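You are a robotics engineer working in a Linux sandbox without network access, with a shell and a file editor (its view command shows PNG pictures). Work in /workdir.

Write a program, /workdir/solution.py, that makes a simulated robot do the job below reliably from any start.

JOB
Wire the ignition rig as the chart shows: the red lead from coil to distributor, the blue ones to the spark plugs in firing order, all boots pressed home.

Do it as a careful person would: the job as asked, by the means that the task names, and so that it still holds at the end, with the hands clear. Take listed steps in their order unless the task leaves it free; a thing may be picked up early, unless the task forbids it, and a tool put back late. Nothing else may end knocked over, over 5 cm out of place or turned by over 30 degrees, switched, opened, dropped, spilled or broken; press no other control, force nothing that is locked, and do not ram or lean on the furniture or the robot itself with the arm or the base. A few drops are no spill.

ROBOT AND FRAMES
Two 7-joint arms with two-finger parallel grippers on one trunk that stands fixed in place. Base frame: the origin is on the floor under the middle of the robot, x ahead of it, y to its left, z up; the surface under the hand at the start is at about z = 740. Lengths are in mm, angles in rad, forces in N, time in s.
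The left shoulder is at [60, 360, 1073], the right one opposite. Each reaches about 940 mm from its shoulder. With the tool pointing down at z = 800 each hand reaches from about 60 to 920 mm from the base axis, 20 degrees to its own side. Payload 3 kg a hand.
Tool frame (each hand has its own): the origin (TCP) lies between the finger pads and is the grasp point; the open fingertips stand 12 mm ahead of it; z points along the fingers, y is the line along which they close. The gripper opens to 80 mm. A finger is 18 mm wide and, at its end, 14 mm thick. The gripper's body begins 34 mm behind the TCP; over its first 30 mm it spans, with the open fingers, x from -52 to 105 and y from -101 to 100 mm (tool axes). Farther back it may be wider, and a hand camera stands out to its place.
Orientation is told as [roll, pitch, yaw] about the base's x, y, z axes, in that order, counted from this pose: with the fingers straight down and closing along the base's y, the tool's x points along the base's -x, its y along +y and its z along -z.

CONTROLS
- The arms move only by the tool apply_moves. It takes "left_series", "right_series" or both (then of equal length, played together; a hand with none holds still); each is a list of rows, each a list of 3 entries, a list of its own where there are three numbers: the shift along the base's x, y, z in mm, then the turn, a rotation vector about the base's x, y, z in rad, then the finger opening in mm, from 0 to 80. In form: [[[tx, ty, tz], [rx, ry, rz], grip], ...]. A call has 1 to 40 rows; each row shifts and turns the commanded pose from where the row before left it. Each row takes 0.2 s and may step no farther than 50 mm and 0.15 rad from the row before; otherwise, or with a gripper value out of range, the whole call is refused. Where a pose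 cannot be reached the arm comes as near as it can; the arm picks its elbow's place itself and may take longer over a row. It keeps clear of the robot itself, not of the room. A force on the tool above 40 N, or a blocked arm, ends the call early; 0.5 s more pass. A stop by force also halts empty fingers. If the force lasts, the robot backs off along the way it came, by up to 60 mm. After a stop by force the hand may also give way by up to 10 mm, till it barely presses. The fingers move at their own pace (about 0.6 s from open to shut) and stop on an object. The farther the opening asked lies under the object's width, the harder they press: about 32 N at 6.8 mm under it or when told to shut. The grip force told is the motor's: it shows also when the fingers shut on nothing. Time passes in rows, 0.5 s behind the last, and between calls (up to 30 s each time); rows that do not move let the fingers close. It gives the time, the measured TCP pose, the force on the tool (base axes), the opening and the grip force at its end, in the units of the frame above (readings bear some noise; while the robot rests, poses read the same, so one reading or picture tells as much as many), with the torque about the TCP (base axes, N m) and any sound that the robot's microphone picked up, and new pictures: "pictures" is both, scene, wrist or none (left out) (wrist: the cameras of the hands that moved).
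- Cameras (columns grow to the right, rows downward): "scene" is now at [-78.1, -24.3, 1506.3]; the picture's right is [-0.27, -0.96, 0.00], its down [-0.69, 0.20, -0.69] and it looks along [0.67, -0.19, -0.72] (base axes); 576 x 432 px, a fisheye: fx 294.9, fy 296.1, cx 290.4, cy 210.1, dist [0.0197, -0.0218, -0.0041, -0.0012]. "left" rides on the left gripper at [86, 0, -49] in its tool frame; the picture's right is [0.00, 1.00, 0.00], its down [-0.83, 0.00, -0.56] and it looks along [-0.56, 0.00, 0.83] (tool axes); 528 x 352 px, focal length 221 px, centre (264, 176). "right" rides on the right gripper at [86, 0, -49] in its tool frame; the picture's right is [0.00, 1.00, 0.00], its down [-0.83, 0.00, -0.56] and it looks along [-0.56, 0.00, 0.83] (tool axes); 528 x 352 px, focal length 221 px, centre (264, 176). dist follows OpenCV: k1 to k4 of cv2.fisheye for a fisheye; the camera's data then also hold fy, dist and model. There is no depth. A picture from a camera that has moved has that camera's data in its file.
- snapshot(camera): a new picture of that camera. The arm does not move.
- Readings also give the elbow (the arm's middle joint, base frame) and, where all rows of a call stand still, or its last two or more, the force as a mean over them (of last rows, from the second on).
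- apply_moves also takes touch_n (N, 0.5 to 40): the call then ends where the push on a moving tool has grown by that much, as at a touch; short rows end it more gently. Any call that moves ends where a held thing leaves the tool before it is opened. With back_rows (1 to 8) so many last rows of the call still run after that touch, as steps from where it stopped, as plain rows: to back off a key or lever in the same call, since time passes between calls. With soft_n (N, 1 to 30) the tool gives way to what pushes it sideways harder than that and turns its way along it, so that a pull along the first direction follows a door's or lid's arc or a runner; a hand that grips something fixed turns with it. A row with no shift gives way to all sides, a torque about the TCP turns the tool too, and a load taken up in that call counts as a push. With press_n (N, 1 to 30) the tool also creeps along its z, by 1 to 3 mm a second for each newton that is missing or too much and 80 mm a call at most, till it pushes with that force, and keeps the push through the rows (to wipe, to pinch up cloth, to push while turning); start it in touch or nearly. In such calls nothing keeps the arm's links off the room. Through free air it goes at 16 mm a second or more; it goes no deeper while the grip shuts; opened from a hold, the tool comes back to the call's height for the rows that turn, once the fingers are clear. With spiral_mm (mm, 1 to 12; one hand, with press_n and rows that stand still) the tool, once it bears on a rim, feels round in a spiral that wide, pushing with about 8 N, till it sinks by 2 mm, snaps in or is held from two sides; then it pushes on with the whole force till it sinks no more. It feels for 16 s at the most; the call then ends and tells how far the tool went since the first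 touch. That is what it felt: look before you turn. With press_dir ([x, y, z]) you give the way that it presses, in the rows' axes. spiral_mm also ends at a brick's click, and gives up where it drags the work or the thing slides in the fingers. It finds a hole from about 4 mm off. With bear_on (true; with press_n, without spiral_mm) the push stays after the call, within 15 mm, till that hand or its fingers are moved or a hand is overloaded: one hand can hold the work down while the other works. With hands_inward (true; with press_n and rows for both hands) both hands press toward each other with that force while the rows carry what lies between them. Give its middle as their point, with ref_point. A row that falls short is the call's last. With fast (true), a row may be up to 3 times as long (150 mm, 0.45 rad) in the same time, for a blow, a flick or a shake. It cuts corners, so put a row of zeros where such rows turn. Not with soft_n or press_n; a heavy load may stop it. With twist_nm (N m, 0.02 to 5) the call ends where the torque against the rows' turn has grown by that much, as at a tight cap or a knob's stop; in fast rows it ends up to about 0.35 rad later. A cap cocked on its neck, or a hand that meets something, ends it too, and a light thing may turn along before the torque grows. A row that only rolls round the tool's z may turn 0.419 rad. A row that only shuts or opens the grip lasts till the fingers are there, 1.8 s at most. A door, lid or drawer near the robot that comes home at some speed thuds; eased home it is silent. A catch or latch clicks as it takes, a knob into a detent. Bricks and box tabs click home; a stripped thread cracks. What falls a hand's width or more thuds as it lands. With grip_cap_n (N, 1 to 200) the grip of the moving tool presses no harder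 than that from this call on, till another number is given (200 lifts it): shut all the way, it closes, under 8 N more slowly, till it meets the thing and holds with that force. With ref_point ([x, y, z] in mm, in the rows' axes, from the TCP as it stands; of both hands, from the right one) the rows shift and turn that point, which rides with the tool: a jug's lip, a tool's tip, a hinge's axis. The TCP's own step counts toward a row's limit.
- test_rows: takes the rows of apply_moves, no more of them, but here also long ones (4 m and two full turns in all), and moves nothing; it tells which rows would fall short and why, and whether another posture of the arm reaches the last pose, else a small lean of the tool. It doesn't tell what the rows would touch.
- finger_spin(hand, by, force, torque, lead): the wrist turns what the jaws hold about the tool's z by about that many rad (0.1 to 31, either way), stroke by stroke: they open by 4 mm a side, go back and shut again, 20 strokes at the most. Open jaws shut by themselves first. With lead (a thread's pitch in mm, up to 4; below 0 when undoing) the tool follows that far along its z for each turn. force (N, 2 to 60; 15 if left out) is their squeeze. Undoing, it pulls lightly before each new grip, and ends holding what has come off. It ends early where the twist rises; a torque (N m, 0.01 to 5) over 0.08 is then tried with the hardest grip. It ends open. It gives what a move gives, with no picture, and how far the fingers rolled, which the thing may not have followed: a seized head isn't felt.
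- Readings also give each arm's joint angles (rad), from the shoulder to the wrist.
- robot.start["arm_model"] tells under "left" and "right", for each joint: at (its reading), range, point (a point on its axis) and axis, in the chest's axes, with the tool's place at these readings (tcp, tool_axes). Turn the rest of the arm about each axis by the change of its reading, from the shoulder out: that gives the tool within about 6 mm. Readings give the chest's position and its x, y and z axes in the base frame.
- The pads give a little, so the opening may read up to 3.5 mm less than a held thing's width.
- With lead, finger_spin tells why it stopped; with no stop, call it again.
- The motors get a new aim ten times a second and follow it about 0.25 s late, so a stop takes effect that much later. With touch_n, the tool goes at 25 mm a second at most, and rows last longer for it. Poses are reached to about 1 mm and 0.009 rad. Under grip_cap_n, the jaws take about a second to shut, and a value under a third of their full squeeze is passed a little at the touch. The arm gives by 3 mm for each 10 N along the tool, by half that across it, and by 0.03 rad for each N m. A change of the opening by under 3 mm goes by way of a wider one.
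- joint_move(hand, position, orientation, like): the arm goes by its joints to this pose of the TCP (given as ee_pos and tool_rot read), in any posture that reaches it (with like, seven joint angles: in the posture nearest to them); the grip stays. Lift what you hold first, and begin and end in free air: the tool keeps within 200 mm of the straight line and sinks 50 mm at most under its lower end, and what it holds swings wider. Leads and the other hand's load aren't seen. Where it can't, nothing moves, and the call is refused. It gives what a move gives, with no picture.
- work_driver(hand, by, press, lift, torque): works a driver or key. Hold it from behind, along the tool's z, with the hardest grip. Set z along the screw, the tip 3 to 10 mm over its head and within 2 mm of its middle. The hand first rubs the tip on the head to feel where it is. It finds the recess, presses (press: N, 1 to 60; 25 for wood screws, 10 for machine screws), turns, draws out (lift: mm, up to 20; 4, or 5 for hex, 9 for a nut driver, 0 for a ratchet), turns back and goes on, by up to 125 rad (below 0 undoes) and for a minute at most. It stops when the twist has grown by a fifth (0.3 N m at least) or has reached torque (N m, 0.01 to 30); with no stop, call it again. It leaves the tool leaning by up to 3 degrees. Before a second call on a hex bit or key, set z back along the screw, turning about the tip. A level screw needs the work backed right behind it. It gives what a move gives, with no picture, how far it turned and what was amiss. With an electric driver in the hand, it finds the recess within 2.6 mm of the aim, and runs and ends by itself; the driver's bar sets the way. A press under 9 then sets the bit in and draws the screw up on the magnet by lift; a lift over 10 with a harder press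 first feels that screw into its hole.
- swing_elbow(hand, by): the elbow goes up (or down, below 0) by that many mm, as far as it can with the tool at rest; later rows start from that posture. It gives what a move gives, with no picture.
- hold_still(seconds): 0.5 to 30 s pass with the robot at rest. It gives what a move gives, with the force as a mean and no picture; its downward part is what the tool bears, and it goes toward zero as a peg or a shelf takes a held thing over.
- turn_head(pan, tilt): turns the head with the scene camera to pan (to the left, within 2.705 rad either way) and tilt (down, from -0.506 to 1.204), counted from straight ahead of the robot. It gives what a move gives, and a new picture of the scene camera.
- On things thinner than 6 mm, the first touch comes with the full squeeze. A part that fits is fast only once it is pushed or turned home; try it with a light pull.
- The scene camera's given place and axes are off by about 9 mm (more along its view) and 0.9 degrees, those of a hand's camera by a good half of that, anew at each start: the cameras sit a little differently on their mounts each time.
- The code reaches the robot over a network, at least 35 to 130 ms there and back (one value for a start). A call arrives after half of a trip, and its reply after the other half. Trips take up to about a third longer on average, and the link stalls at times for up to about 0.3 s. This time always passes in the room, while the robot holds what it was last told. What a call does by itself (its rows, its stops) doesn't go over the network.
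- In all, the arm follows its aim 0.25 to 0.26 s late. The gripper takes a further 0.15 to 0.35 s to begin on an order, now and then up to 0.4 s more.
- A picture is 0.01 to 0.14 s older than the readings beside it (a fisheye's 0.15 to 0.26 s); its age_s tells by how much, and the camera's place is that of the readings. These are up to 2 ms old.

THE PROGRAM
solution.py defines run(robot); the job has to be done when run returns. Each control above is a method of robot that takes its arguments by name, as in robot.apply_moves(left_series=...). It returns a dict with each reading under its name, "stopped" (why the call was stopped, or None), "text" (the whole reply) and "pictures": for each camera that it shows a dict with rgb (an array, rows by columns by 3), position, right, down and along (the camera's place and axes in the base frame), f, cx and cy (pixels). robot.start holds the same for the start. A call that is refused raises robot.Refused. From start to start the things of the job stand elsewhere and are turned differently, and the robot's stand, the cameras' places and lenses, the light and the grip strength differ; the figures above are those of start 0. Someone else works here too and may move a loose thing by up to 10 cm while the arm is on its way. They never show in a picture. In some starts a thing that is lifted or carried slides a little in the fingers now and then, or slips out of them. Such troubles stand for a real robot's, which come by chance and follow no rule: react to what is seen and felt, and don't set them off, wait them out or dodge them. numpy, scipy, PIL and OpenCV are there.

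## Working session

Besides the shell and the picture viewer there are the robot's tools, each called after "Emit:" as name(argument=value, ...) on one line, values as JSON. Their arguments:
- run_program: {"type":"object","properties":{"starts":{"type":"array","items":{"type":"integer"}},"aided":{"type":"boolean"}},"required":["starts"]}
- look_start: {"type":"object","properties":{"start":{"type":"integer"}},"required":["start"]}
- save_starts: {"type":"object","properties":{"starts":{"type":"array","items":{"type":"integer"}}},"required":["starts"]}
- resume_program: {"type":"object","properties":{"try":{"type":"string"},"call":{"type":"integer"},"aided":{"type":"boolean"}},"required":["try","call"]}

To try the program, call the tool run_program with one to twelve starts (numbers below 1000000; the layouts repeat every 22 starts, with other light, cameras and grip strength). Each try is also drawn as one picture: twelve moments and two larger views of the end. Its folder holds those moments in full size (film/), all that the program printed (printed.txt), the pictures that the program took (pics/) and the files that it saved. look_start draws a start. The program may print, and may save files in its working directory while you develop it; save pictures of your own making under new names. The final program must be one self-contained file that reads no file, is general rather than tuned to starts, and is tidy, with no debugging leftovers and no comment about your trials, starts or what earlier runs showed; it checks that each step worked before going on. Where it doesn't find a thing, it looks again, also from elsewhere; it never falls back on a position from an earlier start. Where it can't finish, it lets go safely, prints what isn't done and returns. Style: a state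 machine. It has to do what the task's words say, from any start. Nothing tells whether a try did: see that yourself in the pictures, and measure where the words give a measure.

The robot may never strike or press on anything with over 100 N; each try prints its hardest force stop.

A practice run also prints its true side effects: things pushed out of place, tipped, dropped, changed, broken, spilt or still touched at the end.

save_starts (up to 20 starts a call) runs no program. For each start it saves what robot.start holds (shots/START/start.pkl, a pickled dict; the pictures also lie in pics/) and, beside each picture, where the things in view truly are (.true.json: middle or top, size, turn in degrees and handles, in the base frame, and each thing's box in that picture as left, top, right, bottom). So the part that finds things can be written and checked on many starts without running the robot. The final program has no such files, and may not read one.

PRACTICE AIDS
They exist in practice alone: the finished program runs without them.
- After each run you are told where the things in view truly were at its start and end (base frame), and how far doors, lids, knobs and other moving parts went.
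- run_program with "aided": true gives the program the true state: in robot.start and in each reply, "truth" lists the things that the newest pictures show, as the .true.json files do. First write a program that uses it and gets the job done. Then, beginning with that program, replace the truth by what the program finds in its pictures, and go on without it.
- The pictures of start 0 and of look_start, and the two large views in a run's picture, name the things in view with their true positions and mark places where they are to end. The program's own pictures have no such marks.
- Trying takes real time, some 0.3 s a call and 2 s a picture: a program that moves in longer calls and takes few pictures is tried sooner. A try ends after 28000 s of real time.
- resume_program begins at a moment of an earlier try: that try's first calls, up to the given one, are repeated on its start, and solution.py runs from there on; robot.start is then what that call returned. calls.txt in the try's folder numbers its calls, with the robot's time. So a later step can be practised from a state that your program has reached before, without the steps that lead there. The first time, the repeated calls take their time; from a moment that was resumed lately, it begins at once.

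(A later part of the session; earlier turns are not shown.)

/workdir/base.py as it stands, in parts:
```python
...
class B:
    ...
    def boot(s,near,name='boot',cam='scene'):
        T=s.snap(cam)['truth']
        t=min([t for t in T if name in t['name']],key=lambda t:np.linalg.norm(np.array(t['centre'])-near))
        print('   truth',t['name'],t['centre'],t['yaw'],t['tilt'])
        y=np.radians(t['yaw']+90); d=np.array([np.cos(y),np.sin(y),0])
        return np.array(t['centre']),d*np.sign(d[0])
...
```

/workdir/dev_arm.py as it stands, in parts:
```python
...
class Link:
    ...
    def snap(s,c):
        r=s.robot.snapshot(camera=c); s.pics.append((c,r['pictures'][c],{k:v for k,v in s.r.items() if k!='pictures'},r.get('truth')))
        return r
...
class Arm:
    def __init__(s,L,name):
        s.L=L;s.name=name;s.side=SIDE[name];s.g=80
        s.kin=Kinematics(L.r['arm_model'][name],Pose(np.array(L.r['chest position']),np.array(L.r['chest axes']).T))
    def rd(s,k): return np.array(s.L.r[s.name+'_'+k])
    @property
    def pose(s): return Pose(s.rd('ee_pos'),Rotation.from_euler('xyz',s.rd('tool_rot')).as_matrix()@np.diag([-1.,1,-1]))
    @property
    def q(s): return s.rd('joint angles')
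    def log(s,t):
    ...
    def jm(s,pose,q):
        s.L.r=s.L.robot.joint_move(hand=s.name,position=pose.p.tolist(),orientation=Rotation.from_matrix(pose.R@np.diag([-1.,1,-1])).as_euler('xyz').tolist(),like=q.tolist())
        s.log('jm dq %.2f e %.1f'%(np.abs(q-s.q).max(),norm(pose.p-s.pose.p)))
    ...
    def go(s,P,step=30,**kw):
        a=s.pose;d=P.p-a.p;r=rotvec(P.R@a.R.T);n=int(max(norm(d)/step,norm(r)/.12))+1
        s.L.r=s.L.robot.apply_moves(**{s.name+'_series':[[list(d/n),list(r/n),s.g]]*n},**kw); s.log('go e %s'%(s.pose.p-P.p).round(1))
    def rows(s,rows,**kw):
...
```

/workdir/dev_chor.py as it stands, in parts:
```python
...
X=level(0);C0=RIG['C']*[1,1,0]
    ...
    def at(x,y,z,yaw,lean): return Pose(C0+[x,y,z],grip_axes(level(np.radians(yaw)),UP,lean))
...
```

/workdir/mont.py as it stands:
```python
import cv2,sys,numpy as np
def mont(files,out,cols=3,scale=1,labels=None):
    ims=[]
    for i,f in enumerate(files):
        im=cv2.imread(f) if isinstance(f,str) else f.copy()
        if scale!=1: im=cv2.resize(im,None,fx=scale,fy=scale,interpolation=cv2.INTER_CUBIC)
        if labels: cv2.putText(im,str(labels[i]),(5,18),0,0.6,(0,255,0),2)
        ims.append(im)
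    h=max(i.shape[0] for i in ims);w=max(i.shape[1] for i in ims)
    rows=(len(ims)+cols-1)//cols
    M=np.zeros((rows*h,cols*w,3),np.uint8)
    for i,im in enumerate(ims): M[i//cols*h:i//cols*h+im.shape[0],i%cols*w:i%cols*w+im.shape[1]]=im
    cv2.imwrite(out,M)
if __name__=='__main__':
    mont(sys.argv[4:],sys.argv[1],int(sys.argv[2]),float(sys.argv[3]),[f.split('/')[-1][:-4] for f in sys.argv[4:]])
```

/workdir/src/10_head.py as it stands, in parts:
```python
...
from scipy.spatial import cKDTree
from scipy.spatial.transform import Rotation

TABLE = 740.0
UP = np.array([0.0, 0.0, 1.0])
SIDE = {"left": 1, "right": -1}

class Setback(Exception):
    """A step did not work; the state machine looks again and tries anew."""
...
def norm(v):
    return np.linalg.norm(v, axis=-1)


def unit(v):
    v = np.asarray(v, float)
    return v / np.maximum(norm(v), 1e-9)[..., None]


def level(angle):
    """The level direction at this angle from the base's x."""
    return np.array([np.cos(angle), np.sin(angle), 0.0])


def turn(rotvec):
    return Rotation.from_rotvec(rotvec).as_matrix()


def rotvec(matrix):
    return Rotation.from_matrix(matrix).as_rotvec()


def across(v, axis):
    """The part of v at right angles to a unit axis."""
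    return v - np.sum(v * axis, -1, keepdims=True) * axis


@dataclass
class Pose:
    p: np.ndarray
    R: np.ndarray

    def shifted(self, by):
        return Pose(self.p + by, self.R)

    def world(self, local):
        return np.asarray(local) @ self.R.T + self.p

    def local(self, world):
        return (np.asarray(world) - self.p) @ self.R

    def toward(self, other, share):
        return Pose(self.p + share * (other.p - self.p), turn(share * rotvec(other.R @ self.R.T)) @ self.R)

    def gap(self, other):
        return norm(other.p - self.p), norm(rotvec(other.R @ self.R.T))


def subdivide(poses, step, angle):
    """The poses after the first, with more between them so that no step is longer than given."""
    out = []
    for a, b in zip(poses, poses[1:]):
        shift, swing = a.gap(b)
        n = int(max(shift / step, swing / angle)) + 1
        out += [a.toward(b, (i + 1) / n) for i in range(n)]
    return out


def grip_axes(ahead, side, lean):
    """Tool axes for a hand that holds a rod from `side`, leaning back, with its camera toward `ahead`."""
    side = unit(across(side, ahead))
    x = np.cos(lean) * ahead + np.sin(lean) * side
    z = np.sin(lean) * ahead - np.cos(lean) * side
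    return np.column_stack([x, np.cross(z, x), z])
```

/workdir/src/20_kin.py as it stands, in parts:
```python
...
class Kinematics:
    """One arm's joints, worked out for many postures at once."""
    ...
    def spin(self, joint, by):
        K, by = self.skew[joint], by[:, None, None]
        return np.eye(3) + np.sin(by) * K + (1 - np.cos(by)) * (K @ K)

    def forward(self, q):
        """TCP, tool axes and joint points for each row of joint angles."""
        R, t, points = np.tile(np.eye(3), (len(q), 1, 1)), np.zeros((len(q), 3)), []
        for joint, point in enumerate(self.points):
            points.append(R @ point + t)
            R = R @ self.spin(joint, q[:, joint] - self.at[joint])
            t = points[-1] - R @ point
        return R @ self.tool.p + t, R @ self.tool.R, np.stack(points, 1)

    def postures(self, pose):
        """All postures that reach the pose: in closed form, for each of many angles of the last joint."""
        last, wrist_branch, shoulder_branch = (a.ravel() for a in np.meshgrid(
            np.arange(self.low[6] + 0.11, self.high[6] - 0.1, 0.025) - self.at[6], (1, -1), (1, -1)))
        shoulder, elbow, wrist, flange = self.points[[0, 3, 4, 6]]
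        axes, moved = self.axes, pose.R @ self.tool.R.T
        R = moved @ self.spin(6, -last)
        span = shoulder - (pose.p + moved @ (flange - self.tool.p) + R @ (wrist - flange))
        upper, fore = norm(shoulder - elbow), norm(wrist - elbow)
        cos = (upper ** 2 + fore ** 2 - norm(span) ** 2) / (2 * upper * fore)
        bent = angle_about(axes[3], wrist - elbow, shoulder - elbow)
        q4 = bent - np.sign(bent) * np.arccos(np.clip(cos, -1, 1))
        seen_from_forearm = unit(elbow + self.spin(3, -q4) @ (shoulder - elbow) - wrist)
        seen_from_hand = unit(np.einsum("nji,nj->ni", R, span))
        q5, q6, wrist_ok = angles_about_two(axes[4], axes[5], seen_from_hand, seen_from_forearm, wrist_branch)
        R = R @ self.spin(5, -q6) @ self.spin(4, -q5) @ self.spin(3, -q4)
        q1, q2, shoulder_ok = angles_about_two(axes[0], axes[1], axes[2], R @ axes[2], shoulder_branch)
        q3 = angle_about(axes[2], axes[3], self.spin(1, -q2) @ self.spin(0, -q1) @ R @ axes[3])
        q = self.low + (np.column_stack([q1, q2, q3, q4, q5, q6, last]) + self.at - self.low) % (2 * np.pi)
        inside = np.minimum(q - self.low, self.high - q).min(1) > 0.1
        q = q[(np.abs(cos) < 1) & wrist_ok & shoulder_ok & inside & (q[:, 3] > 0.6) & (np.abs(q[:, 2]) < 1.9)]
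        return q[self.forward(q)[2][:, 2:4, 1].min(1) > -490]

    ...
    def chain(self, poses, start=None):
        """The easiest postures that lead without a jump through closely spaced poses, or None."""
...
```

View /workdir/v/m1.png

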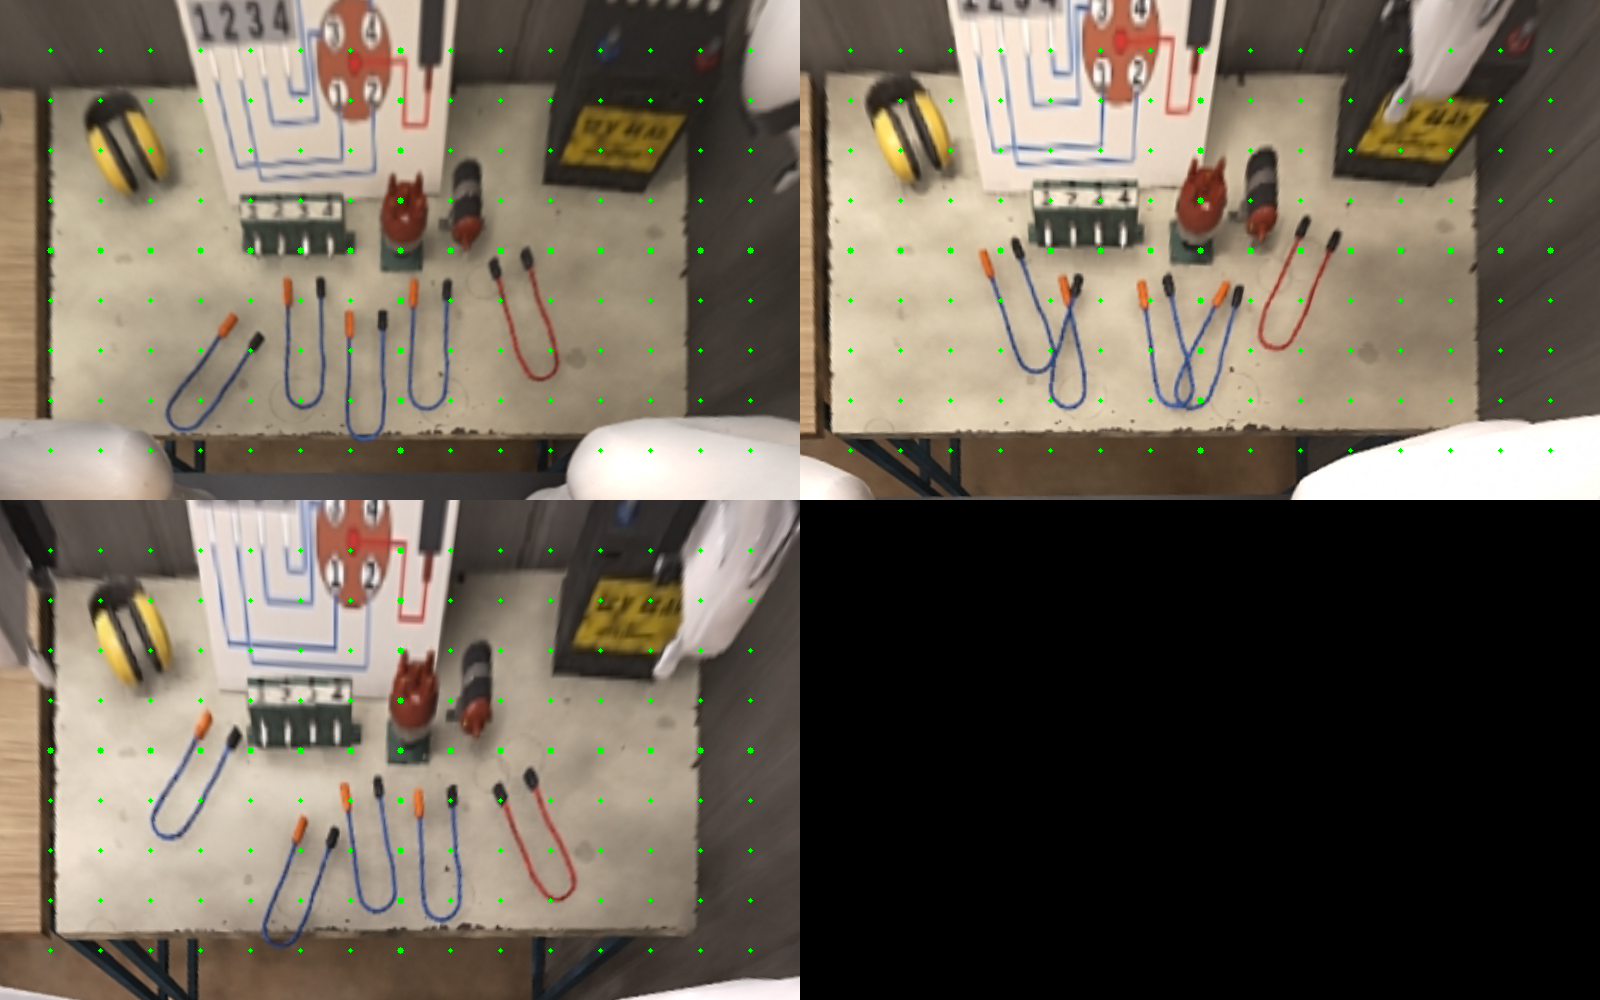

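```bash
cd /workdir && mkdir -p old && cp -r src dev_arm.py dev_run.py dev_chor.py old/
python3 - <<'E'
s=open('src/10_head.py').read()
a=s.index('@dataclass\nclass Pose');b=s.index('def grip_axes')
s=s[:a]+'''@dataclass
class Pose:
    """A place and axes. On a route, the hand may pitch by `slack` to suit the arm."""
    p: np.ndarray
    R: np.ndarray
    slack: float = 0.0

    def shifted(self, by, slack=0.0):
        return Pose(self.p + by, self.R, slack)

    def at_height(self, z, slack=0.0):
        return self.shifted(UP * (z - self.p[2]), slack)

    def world(self, local):
        return np.asarray(local) @ self.R.T + self.p

    def local(self, world):
        return (np.asarray(world) - self.p) @ self.R

    def toward(self, other, share):
        return Pose(self.p + share * (other.p - self.p), turn(share * rotvec(other.R @ self.R.T)) @ self.R,
                    self.slack + share * (other.slack - self.slack))

    def gap(self, other):
        return norm(other.p - self.p), norm(rotvec(other.R @ self.R.T))


def subdivide(poses, step=35, angle=0.2):
    """The poses after the first, with more between them so that no step is longer than given."""
    out = []
    for a, b in zip(poses, poses[1:]):
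        shift, swing = a.gap(b)
        n = int(max(shift / step, swing / angle)) + 1
        out += [a.toward(b, (i + 1) / n) for i in range(n)]
    return out


def grid(*ranges):
    return np.stack(np.meshgrid(*ranges, indexing="ij"), -1).reshape(-1, len(ranges)).astype(float)


'''+s[b:]
s=s.replace('TABLE = 740.0\n','TABLE = 740.0\nCLEAR = TABLE + 340  # a hand at this height passes over everything on the table\n')
open('src/10_head.py','w').write(s)
s=open('src/20_kin.py').read()
a=s.index('    def forward(self, q):');b=s.index('    def postures')
s=s[:a]+'''    def forward(self, q):
        """TCP, tool axes and the middles of balls along the arm, for each row of joint angles."""
        R, t, points, axes = np.tile(np.eye(3), (len(q), 1, 1)), np.zeros((len(q), 3)), [], []
        for joint, point in enumerate(self.points):
            points.append(R @ point + t)
            axes.append(R @ self.axes[joint])
            R = R @ self.spin(joint, q[:, joint] - self.at[joint])
            t = points[-1] - R @ point
        tcp, elbow, wrist, flange = R @ self.tool.p + t, points[3], points[4], points[6]
        balls = [points[2], elbow + 50 * axes[3], elbow - 50 * axes[3], (2 * elbow + wrist) / 3,
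                 (elbow + 2 * wrist) / 3, wrist + 55 * axes[5], wrist - 55 * axes[5], flange]
        return tcp, R @ self.tool.R, np.stack(balls, 1)

    def pose(self, q):
        p, R, _ = self.forward(np.array([q]))
        return Pose(p[0], R[0])

    def leeway(self, q):
        return np.minimum(q - self.low, self.high - q)

'''+s[b:]
a=s.index('        inside = np.minimum')
s=s[:a]+'''        easy = (self.leeway(q).min(1) > 0.1) & (q[:, 3] > 0.6) & (np.abs(q[:, 2]) < 1.6)
        return q[(np.abs(cos) < 1) & wrist_ok & shoulder_ok & easy]

    def strain(self, q):
        """How awkward postures are."""
        return (self.WEIGHT * (q - self.EASY) ** 2 + 5 * np.maximum(0.5 - self.leeway(q), 0) ** 2).sum(-1)
'''
open('src/20_kin.py','w').write(s)
E
cat > src/30_things.py <<'E'


# ---------------------------------------------------------------- the things of the job

CABLE_RADIUS = 3.5
CABLE_LENGTH = 435.0


@dataclass(frozen=True)
class Mould:
    """A kind of boot. `hold` and `depth` (how far a post goes in) count from the mouth."""
    colour: str
    radius: float
    length: float
    hold: float
    depth: float


BLACK = Mould("black", 9.0, 36.0, 20.0, 15.5)
ORANGE = Mould("orange", 8.0, 50.0, 25.0, 27.5)


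@dataclass(eq=False)
class Boot:
    mould: Mould
    mouth: np.ndarray
    axis: np.ndarray  # out of the mouth

    def behind_mouth(self, by):
        return self.mouth - np.multiply.outer(by, self.axis)

    @property
    def middle(self):
        return self.behind_mouth(self.mould.length / 2)

    @property
    def tail(self):
        return self.behind_mouth(self.mould.length)

    def balls(self):
        return balls(self.behind_mouth(np.arange(6, self.mould.length - 6, 5)), self.mould.radius)


@dataclass
class Post:
    """A spark plug or tower that takes a boot."""
    mould: Mould
    tip: np.ndarray
    axis: np.ndarray  # the way in which the boot is pushed on

    def seated(self):
        return Boot(self.mould, self.tip + self.axis * self.mould.depth, self.axis)


def balls(points, radius):
    points = np.reshape(points, (-1, 3))
    return np.column_stack([points, np.broadcast_to(radius, len(points))])


def box_skin(low, high, step):
    points = grid(*(np.linspace(a, b, int((b - a) / step) + 2) for a, b in zip(low, high)))
    return balls(points[(np.isclose(points, low) | np.isclose(points, high)).any(1)], 0)


class Rig:
    """The rig's parts. Its frame lies on the table under the distributor, with the plugs pointing along -x."""

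    TOWER_HEIGHT = 118.6
    TOWERS = {"centre": (0, 0), "near left": (-22.6, 22.6), "far left": (22.6, 22.6),
              "far right": (22.6, -22.6), "near right": (-22.6, -22.6)}
    PLUGS = {"plug %d" % (i + 1): (-50.0, 274.6 - 46 * i, 45.0) for i in range(4)}
    COIL = (-38.0, -120.5, 45.3)
    NEAR_EDGE, WALL = -352, -595

    def __init__(self, frame):
        self.frame = frame
        self.ahead = frame.R[:, 0]
        self.posts = {name: Post(BLACK, frame.world([*at, self.TOWER_HEIGHT]), -UP) for name, at in self.TOWERS.items()}
        self.posts.update({name: Post(ORANGE, frame.world(at), self.ahead) for name, at in self.PLUGS.items()})
        self.posts["coil"] = Post(BLACK, frame.world(self.COIL), self.ahead)
        solid = self.solid()
        self.balls = balls(frame.world(solid[:, :3]), solid[:, 3])

    def heading(self, degrees):
        return self.frame.R @ level(np.radians(degrees))

    def solid(self):
        """Balls over the rig, and over the space behind it where the chart and the battery stand."""
        ring = np.array([level(a) for a in np.arange(0, 6.28, 0.2)])
        cap = [ring * 37 + UP * z for z in range(8, 89, 8)] + [ring * r + UP * 88 for r in (12, 25)]
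        coil = [ring[:, ::-1] * (22 if x > 30 else 12) + self.COIL + [x, 0, 0] for x in range(28, 150, 8)]
        return np.vstack([
            balls(cap, 6), balls(coil, 6), box_skin((45, -27, 15), (75, 27, 70), 10),
            balls([[*at, z] for at in self.TOWERS.values() for z in (98, 105, 112)], 6.5),
            balls([np.add(at, [x, 0, 0]) for at in (*self.PLUGS.values(), self.COIL) for x in range(6, 46, 6)], 6),
            box_skin((-40, -40, 8), (40, 40, 9), 8), box_skin((-4, 107, 0), (44, 305, 71), 10),
            balls([[62 + 0.5 * z, y, z] for y, z in grid(range(-110, 430, 18), range(0, 271, 18))], 0),
            box_skin((100, -560, 0), (300, -250, 195), 25), box_skin((100, 440, 0), (300, 640, 90), 25)])


# ---------------------------------------------------------------- keeping clear

LINK_RADIUS = 60.0
HAND_BALLS = np.array([[0, 0, -10, 40], [0, 70, -66, 45], [0, -70, -66, 45], [93, 0, -60, 20], [0, 0, -120, 55]])


def hand_boxes(width):
    """The hand as rounded boxes in the tool frame: middle, half sizes, rounding."""
    boxes = [[0, 0, -49, 17, 95, 10, 5], [0, 0, -84, 24, 92, 14, 8], [-37, 0, -70, 15, 20, 25, 0],
             [93, 0, -60, 0, 0, 0, 18], [55, 0, -68, 25, 4, 0, 8], [0, 0, -145, 0, 0, 5, 52]]
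    for side in (1, -1):
        for z, tall, thick in ((2, 10, 7), (-13, 5, 10), (-26, 8, 14)):
            boxes.append([0, side * (width / 2 + thick), z, 9, thick, tall, 0])
    boxes = np.array(boxes, float)
    return boxes[:, :3], boxes[:, 3:6], boxes[:, 6]


class Obstacles:
    """Balls that the robot keeps clear of, beside the table and the wall on its right."""

    def __init__(self, parts, wall):
        self.balls, self.wall = np.vstack(parts), wall
        self.tree = cKDTree(self.balls[:, :3])

    def gap(self, points):
        apart, nearest = self.tree.query(points, distance_upper_bound=200)
        apart = apart - self.balls[np.minimum(nearest, len(self.balls) - 1), 3]
        return np.minimum(apart, np.minimum(points[..., 2] - TABLE, points[..., 1] - self.wall))

    def hand_gap(self, pose, width):
        """The free space round a hand, up to 60 mm; the table only counts where the hand would touch it."""
        middle, half, rounding = hand_boxes(width)
        least = (pose.world(middle) - half @ np.abs(pose.R.T) - rounding[:, None]).min(0)
        if least[2] < TABLE + 0.3:
            return least[2] - TABLE - 10
        near = self.balls[self.tree.query_ball_point(pose.world([0, 0, -70]), 180)]
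        beyond = np.abs(pose.local(near[:, :3])[:, None] - middle) - half
        apart = norm(np.maximum(beyond, 0)) + np.minimum(beyond.max(2), 0) - rounding - near[:, 3:]
        return min(apart.min(initial=60), least[1] - self.wall - 20)
E
cat > src/50_arm.py <<'E'


# ---------------------------------------------------------------- the arms

class Link:
    """The robot and its newest readings."""

    def __init__(self, robot):
        self.robot, self.readings, self.heard = robot, robot.start, []

    def call(self, control, **arguments):
        try:
            reply = getattr(self.robot, control)(**arguments)
        except self.robot.Refused as refusal:
            raise Setback("%s was refused: %s" % (control, refusal))
        if control != "snapshot":
            self.readings = reply
        if reply.get("heard"):
            self.heard.append(str(reply["heard"]))
        return reply


class Arm:
    """Plans and makes the moves of one arm."""

    FLIP = np.diag([-1.0, 1.0, -1.0])
    MARKS = np.array([[0, 0, 0], [0, 100, -40], [0, -100, -40], [90, 0, -50]])
    REST = np.array([-0.1, -0.8, 0.0, 2.65, 0.0, 1.3, -1.6])

    def __init__(self, link, name):
        self.link, self.name, self.side = link, name, SIDE[name]
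        start = link.robot.start
        chest = Pose(np.array(start["chest position"]), np.array(start["chest axes"]).T)
        self.joints = Kinematics(start["arm_model"][name], chest)
        self.camera = Camera(start["pictures"][name], self.pose)
        self.opening = 80.0

    def reading(self, what):
        return np.array(self.link.readings["%s_%s" % (self.name, what)], float)

    @property
    def pose(self):
        return Pose(self.reading("ee_pos"), Rotation.from_euler("xyz", self.reading("tool_rot")).as_matrix() @ self.FLIP)

    @property
    def q(self):
        return self.reading("joint angles")

    @property
    def width(self):
        return float(self.reading("width"))

    def balls(self):
        """This arm as an obstacle to the other one."""
        links = self.joints.forward(self.q[None])[2]
        return np.vstack([balls(links, LINK_RADIUS + 20), balls(self.pose.world(HAND_BALLS[:, :3]), HAND_BALLS[:, 3] + 20)])

    def picture(self):
        rgb = self.link.call("snapshot", camera=self.name)["pictures"][self.name]["rgb"]
        return View(self.camera, self.pose, self.width, rgb)

    # -- planning

    def choices(self, pose, width, obstacles):
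        """The postures that reach a pose within its slack without touching anything, and what each costs."""
        found, costs = [np.zeros((0, 7))], [np.zeros(0)]
        steps = int(pose.slack / 0.22)
        for pitch in 0.22 * np.arange(-steps, steps + 1):
            pitched = Pose(pose.p, pose.R @ turn([0, pitch, 0]))
            gap = obstacles.hand_gap(pitched, width)
            q = self.joints.postures(pitched) if gap > 0 else []
            if len(q):
                room = obstacles.gap(self.joints.forward(q)[2]).min(1) - LINK_RADIUS
                cost = self.joints.strain(q) + 3 * pitch ** 2 + 0.05 * (max(25 - gap, 0) + np.maximum(60 - room, 0))
                found.append(q[room > 12])
                costs.append(cost[room > 12])
        return np.vstack(found), np.concatenate(costs)

    def plan(self, legs, width, obstacles, from_here=True):
        """The easiest postures along legs (lists of poses), one array a leg, or None where there are none."""
        last = self.pose if from_here else legs[0][0]
        dense = []
        for leg in legs:
            dense.append(subdivide([last] + leg))
            last = leg[-1]
        layers, links, cost = [self.q[None]] if from_here else [], [], np.zeros(1)
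        for pose in itertools.chain(*dense):
            q, own = self.choices(pose, width, obstacles)
            if len(q) and layers:
                step = cdist(q, layers[-1])
                total = cost + np.where(step < 0.9, 6 * step ** 2, np.inf)
                keep = np.isfinite(total.min(1))
                q, own = q[keep], own[keep] + total.min(1)[keep]
                links.append(total.argmin(1)[keep])
            if not len(q):
                return None
            layers.append(q)
            cost = own
        picks = [cost.argmin()]
        for link in reversed(links):
            picks.insert(0, link[picks[0]])
        route = np.array([layer[i] for layer, i in zip(layers, picks)])[int(from_here):]
        return np.split(route, np.cumsum([len(leg) for leg in dense])[:-1])

    def marks(self, q):
        p, R, _ = self.joints.forward(q)
        return p[:, None] + self.MARKS @ R.transpose(0, 2, 1)

    # -- moving

    def place(self, pose, like=None):
        """Goes by the joints to a pose."""
        reply = self.link.call("joint_move", hand=self.name, position=pose.p.tolist(),
                               orientation=Rotation.from_matrix(pose.R @ self.FLIP).as_euler("xyz").tolist(),
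                               like=(self.q if like is None else like).tolist())
        if reply["stopped"]:
            raise Setback(reply["stopped"])

    def follow(self, route, obstacles):
        """Goes through planned postures, leaving out those that an even joint move passes closely enough."""
        route = np.vstack([self.q, route])
        allowed = np.clip([obstacles.hand_gap(self.joints.pose(q), self.width) / 2 for q in route], 4, 25)
        i = 0
        while i < len(route) - 1:
            j = i + 1
            while j < len(route) - 1 and self.passes(route[i:j + 2], allowed[i:j + 2]):
                j += 1
            self.place(self.joints.pose(route[j]), route[j])
            i = j

    def passes(self, route, allowed):
        even = self.marks(np.linspace(route[0], route[-1], 12 * len(route)))
        return (norm(even[:, None] - self.marks(route)).max(2).min(0) < allowed).all()

    def travel(self, legs, obstacles):
        """Goes along the first leg, in postures from which the later legs can follow."""
        routes = self.plan(legs, self.width, obstacles) or self.plan(legs[:1], self.width, obstacles)
        if routes is None:
            raise Setback("the %s arm finds no way to %s" % (self.name, legs[0][-1].p.round()))
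        self.follow(routes[0], obstacles)

    def swing_to(self, goal, obstacles):
        """Changes posture high over the table, along the shortest of many bowed joint paths that is free."""
        start = self.q
        if np.abs(goal - start).max() < 0.06:
            return
        stops = int(np.abs(goal - start).max() / 1.2) + 1
        share = np.linspace(0, 1, 8 * stops + 1)[:, None]
        for count in (1, 600):
            bows = np.random.default_rng(0).normal(size=(count, 1, 7)) * np.linspace(0, 0.8, count)[:, None, None]
            paths = start + share * (goal - start) + 4 * share * (1 - share) * bows
            p, R, links = self.joints.forward(paths.reshape(-1, 7))
            points = np.concatenate([links, p[:, None] + HAND_BALLS[:, :3] @ R.transpose(0, 2, 1)], 1)
            radii = np.r_[[LINK_RADIUS] * links.shape[1], HAND_BALLS[:, 3]]
            room = (np.minimum(obstacles.gap(points), points[..., 2] - CLEAR + 100) - radii).min(1).reshape(count, -1)
            free = (room.min(1) > min(room[0, 0], room[0, -1], 35) - 10) & (self.joints.leeway(paths).min((1, 2)) > 0)
            if free.any():
                length = norm(np.diff(p.reshape(count, -1, 3), axis=1)).sum(1) + 200 * norm(bows[:, 0])
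                stride = 8 if count == 1 else 4
                for q in paths[np.where(free, length, np.inf).argmin(), stride::stride]:
                    self.place(self.joints.pose(q), q)
                return
        raise Setback("the %s arm finds no free way to change its posture" % self.name)

    def look(self, eye, target, obstacles):
        """Takes a picture of the target from a place high over the table."""
        best = (np.inf, None)
        for swivel in (0, 0.5, -0.5, 1.0, -1.0, 1.5, -1.5):
            pose = self.camera.aimed(eye, target, level(swivel - self.side * np.pi / 2))
            q, cost = self.choices(pose, self.width, obstacles)
            if len(q):
                cost = cost + swivel ** 2 + 0.1 * ((q - self.q) ** 2).sum(1)
                best = min(best, (cost.min(), q[cost.argmin()]), key=lambda option: option[0])
        if best[1] is None:
            raise Setback("the %s camera cannot get to %s" % (self.name, np.round(eye)))
        self.swing_to(best[1], obstacles)
        return self.picture()

    def shift(self, by, rows=1, **options):
        series = [[(np.asarray(by, float) / rows).tolist(), [0, 0, 0], self.opening]] * rows
        return self.link.call("apply_moves", **{self.name + "_series": series}, **options)

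    def grip(self, opening):
        self.opening = float(opening)
        return self.shift([0, 0, 0])
E
cat > src/40_view.py <<'E'


# ---------------------------------------------------------------- pictures

class Camera:
    """A hand's camera: its lens, its place on the tool and the colour in which it sees the table."""

    def __init__(self, picture, tool):
        self.f, self.centre = picture["f"], np.array([picture["cx"], picture["cy"]]) - 0.5
        axes = np.column_stack([picture["right"], picture["down"], picture["along"]])
        self.mount = Pose(tool.local(picture["position"]), turn(rotvec(tool.R.T @ axes)))
        self.white = None

    def aimed(self, eye, target, down):
        """The tool's pose for a picture from `eye`."""
        along = unit(target - eye)
        down = unit(across(down, along))
        R = np.column_stack([np.cross(down, along), down, along]) @ self.mount.R.T
        return Pose(eye - R @ self.mount.p, R)


class View:
    def __init__(self, camera, tool, width, rgb):
        self.camera, self.tool, self.width, self.rgb = camera, tool, width, np.asarray(rgb)
E
sed -i 's/^from scipy.spatial.transform/from scipy.spatial.distance import cdist\nfrom scipy.spatial.transform/' src/10_head.py
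cat > dev_run.py <<'E'

import pickle,time
def findcap(views):
    xs=np.arange(450,950,3.);ys=np.arange(-500,300,3.);X,Y=np.meshgrid(xs,ys,indexing='ij')
    num=0;den=0
    for v in views:
        q=v.camera.mount.local(v.tool.local(np.stack([X,Y,0*X+825],-1)))
        uv=np.float32(v.camera.f*q[...,:2]/q[...,2:]+v.camera.centre)
        im=v.rgb.astype(np.float32);m=np.float32((im[...,0]>1.7*im[...,1])&(im[...,1]<.45*np.median(im[...,1])+10))
        num=num+cv2.remap(m,uv,None,1);den=den+cv2.remap(0*m+1,uv,None,1)
    m=num/np.maximum(den,1);r=np.hypot(*np.mgrid[-22:23,-22:23])*3
    k=(r<38)/np.sum(r<38)-((r>52)&(r<66))/np.sum((r>52)&(r<66))
    s=cv2.filter2D(m,-1,k);i=np.unravel_index(s.argmax(),s.shape)
    return np.array([X[i],Y[i],740]),s[i]
def run(robot):
    L=Link(robot);A={h:Arm(L,h) for h in SIDE};other=lambda a:A['left' if a.side<0 else 'right']
    out=[];parts=[];wall=-600
    obs=lambda a:Obstacles(parts+[other(a).balls()],wall)
    def look(tag,a,eye,tgt):
        try: v=a.look(np.array(eye,float),np.array(tgt,float),obs(a))
        except Setback as e: print(tag,e); return
        out.append((tag,a.name,v.tool.p,v.tool.R,v.width,v.rgb)); return v
    for a in sorted(A.values(),key=lambda a:-a.side*a.pose.p[1]): a.swing_to(a.REST,obs(a))
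    V=[]
    for a in A.values():
        V+=[look('find',a,[560,y,1170],[660,-110,790]) for y in (-110+a.side*170,-110+a.side*30)]; a.swing_to(a.REST,obs(a))
    c,sc=findcap(V);rig=Rig(Pose(c,np.eye(3)));parts=[rig.balls];wall=c[1]+rig.WALL;W=rig.frame.world
    robot.turn_head(pan=0,tilt=0.85);T=robot.snapshot(camera='scene').get('truth')
    for a in A.values():
        s=a.side
        for eye,aim in [([-20,20,270],[0,0,118]),([-90,30,260],[-50,30,118]),([0,90,260],[60,0,118]),([-60,60,280],[0,-60,118]),([-30,0,260],[-90,0,118])]:
            look('cal',a,W(np.array(eye)*[1,s,1]+[0,0,30]),W(np.array(aim)*[1,s,1]))
        for x,y in ([(-90,260),(-20,160)] if s>0 else [(-90,-170),(-20,-90)]): look('post',a,W([x,y,290]),W([-40,205 if s>0 else -120,45]))
        for i,y in enumerate([80,220,360,500,640] if s>0 else [180,40,-100,-240,-380]):
            x=(-40,-320)[(i+(s<0))%2]; look('survey',a,W([x,y,410]),W([-150+.3*(x+150),y-s*90,0]))
        a.swing_to(a.REST,obs(a))
    print(c,sc,[(a.pose.p,a.reading('elbow')) for a in A.values()])
    pickle.dump(dict(views=out,truth=T,cap=c,start={k:v for k,v in robot.start.items()}),open('data.pkl','wb'))
E
cat src/* dev_run.py > solution.py
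```

```text
(no output)
```

Emit:
run_program(starts=[3,8], aided=true)

```text
start 3: the program ran to its end; ended at 90 s after 71 calls; force stops 0; side effects: none; picture: runs/016_start3/film.png
truly, at the start (base frame, mm): blue ignition lead middle [358.0, 255.0, 744.0]; black tower boot middle [494.0, 255.0, 749.0], turned -76.0 degrees; orange plug boot middle [472.0, 318.0, 748.0], turned -76.0 degrees; blue ignition lead middle [457.0, 203.0, 744.0]; black tower boot middle [585.0, 194.0, 749.0], turned -92.0 degrees; orange plug boot middle [581.0, 260.0, 748.0], turned -91.0 degrees; blue ignition lead middle [458.0, 94.0, 744.0]; black tower boot middle [590.0, 60.0, 749.0], turned -91.0 degrees; orange plug boot middle [585.0, 126.0, 748.0], turned -91.0 degrees; blue ignition lead middle [493.0, -54.0, 744.0]; black tower boot middle [628.0, -75.0, 749.0], turned -85.0 degrees; orange plug boot middle [615.0, -10.0, 748.0], turned -85.0 degrees; red ignition lead middle [421.0, -226.0, 744.0]; black tower boot middle [550.0, -189.0, 749.0], turned -60.0 degrees; black tower boot middle [516.0, -132.0, 749.0], turned -60.0 degrees
truly, at the end (base frame, mm): blue ignition lead middle [358.0, 255.0, 744.0]; black tower boot middle [494.0, 255.0, 749.0], turned -76.0 degrees; orange plug boot middle [472.0, 318.0, 748.0], turned -76.0 degrees; blue ignition lead middle [457.0, 203.0, 744.0]; black tower boot middle [585.0, 194.0, 749.0], turned -92.0 degrees; orange plug boot middle [581.0, 260.0, 748.0], turned -91.0 degrees; blue ignition lead middle [458.0, 94.0, 744.0]; black tower boot middle [590.0, 60.0, 749.0], turned -91.0 degrees; orange plug boot middle [585.0, 126.0, 748.0], turned -91.0 degrees; blue ignition lead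 middle [493.0, -54.0, 744.0]; black tower boot middle [628.0, -75.0, 749.0], turned -85.0 degrees; orange plug boot middle [615.0, -10.0, 748.0], turned -85.0 degrees; red ignition lead middle [421.0, -226.0, 744.0]; black tower boot middle [550.0, -189.0, 749.0], turned -60.0 degrees; black tower boot middle [516.0, -132.0, 749.0], turned -60.0 degrees
[711.  -2. 740.] 0.88491243 [(array([ 367.2,  391. , 1118.4]), array([-108. ,  351.2, 1350.9])), (array([ 367.3, -390.7, 1118.5]), array([-110. , -348.5, 1351.3]))]

start 8: the program ran to its end; ended at 87 s after 73 calls; force stops 0; side effects: none; picture: runs/016_start8/film.png
truly, at the start (base frame, mm): blue ignition lead middle [608.0, 83.0, 744.0]; black tower boot middle [738.0, 126.0, 749.0], turned -58.0 degrees; orange plug boot middle [697.0, 178.0, 748.0], turned -58.0 degrees; blue ignition lead middle [420.0, -117.0, 744.0]; black tower boot middle [557.0, -143.0, 749.0], turned -87.0 degrees; orange plug boot middle [539.0, -54.0, 753.0], turned -76.0 degrees; blue ignition lead middle [520.0, -63.0, 746.0]; black tower boot middle [634.0, -136.0, 749.0], turned -110.0 degrees; orange plug boot middle [649.0, -81.0, 748.0], turned -111.0 degrees; blue ignition lead middle [529.0, -207.0, 744.0]; black tower boot middle [650.0, -270.0, 749.0], turned -104.0 degrees; orange plug boot middle [659.0, -204.0, 748.0], turned -104.0 degrees; red ignition lead middle [630.0, -393.0, 744.0]; black tower boot middle [728.0, -484.0, 749.0], turned -119.0 degrees; black tower boot middle [759.0, -426.0, 749.0], turned -119.0 degrees; ear defenders middle [950.0, 330.0, 781.0], turned -65.0 degrees
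truly, at the end (base frame, mm): blue ignition lead middle [608.0, 83.0, 744.0]; black tower boot middle [738.0, 126.0, 749.0], turned -58.0 degrees; orange plug boot middle [697.0, 178.0, 748.0], turned -58.0 degrees; blue ignition lead middle [420.0, -117.0, 744.0]; black tower boot middle [557.0, -143.0, 749.0], turned -87.0 degrees; orange plug boot middle [539.0, -54.0, 753.0], turned -76.0 degrees; blue ignition lead middle [520.0, -63.0, 746.0]; black tower boot middle [634.0, -136.0, 749.0], turned -110.0 degrees; orange plug boot middle [649.0, -81.0, 748.0], turned -111.0 degrees; blue ignition lead middle [529.0, -207.0, 744.0]; black tower boot middle [650.0, -270.0, 749.0], turned -104.0 degrees; orange plug boot middle [659.0, -204.0, 748.0], turned -104.0 degrees; red ignition lead middle [630.0, -393.0, 744.0]; black tower boot middle [728.0, -484.0, 749.0], turned -119.0 degrees; black tower boot middle [759.0, -426.0, 749.0], turned -119.0 degrees
[ 756. -212.  740.] 0.8732572 [(array([ 367.3,  390.6, 1118.1]), array([-107.9,  349.5, 1351.1])), (array([ 367.3, -391.1, 1117.9]), array([-111.2, -349.2, 1352.3]))]
```

```bash
cd /workdir; python3 - <<'E'
import pickle
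from mont import mont
D=pickle.load(open('runs/016_start8/data.pkl','rb'))
mont([v[5][...,::-1] for v in D['views']],'v/m1.png',5,.7,[v[0]+v[1][0] for v in D['views']])
E
```

```text
(no output)
```

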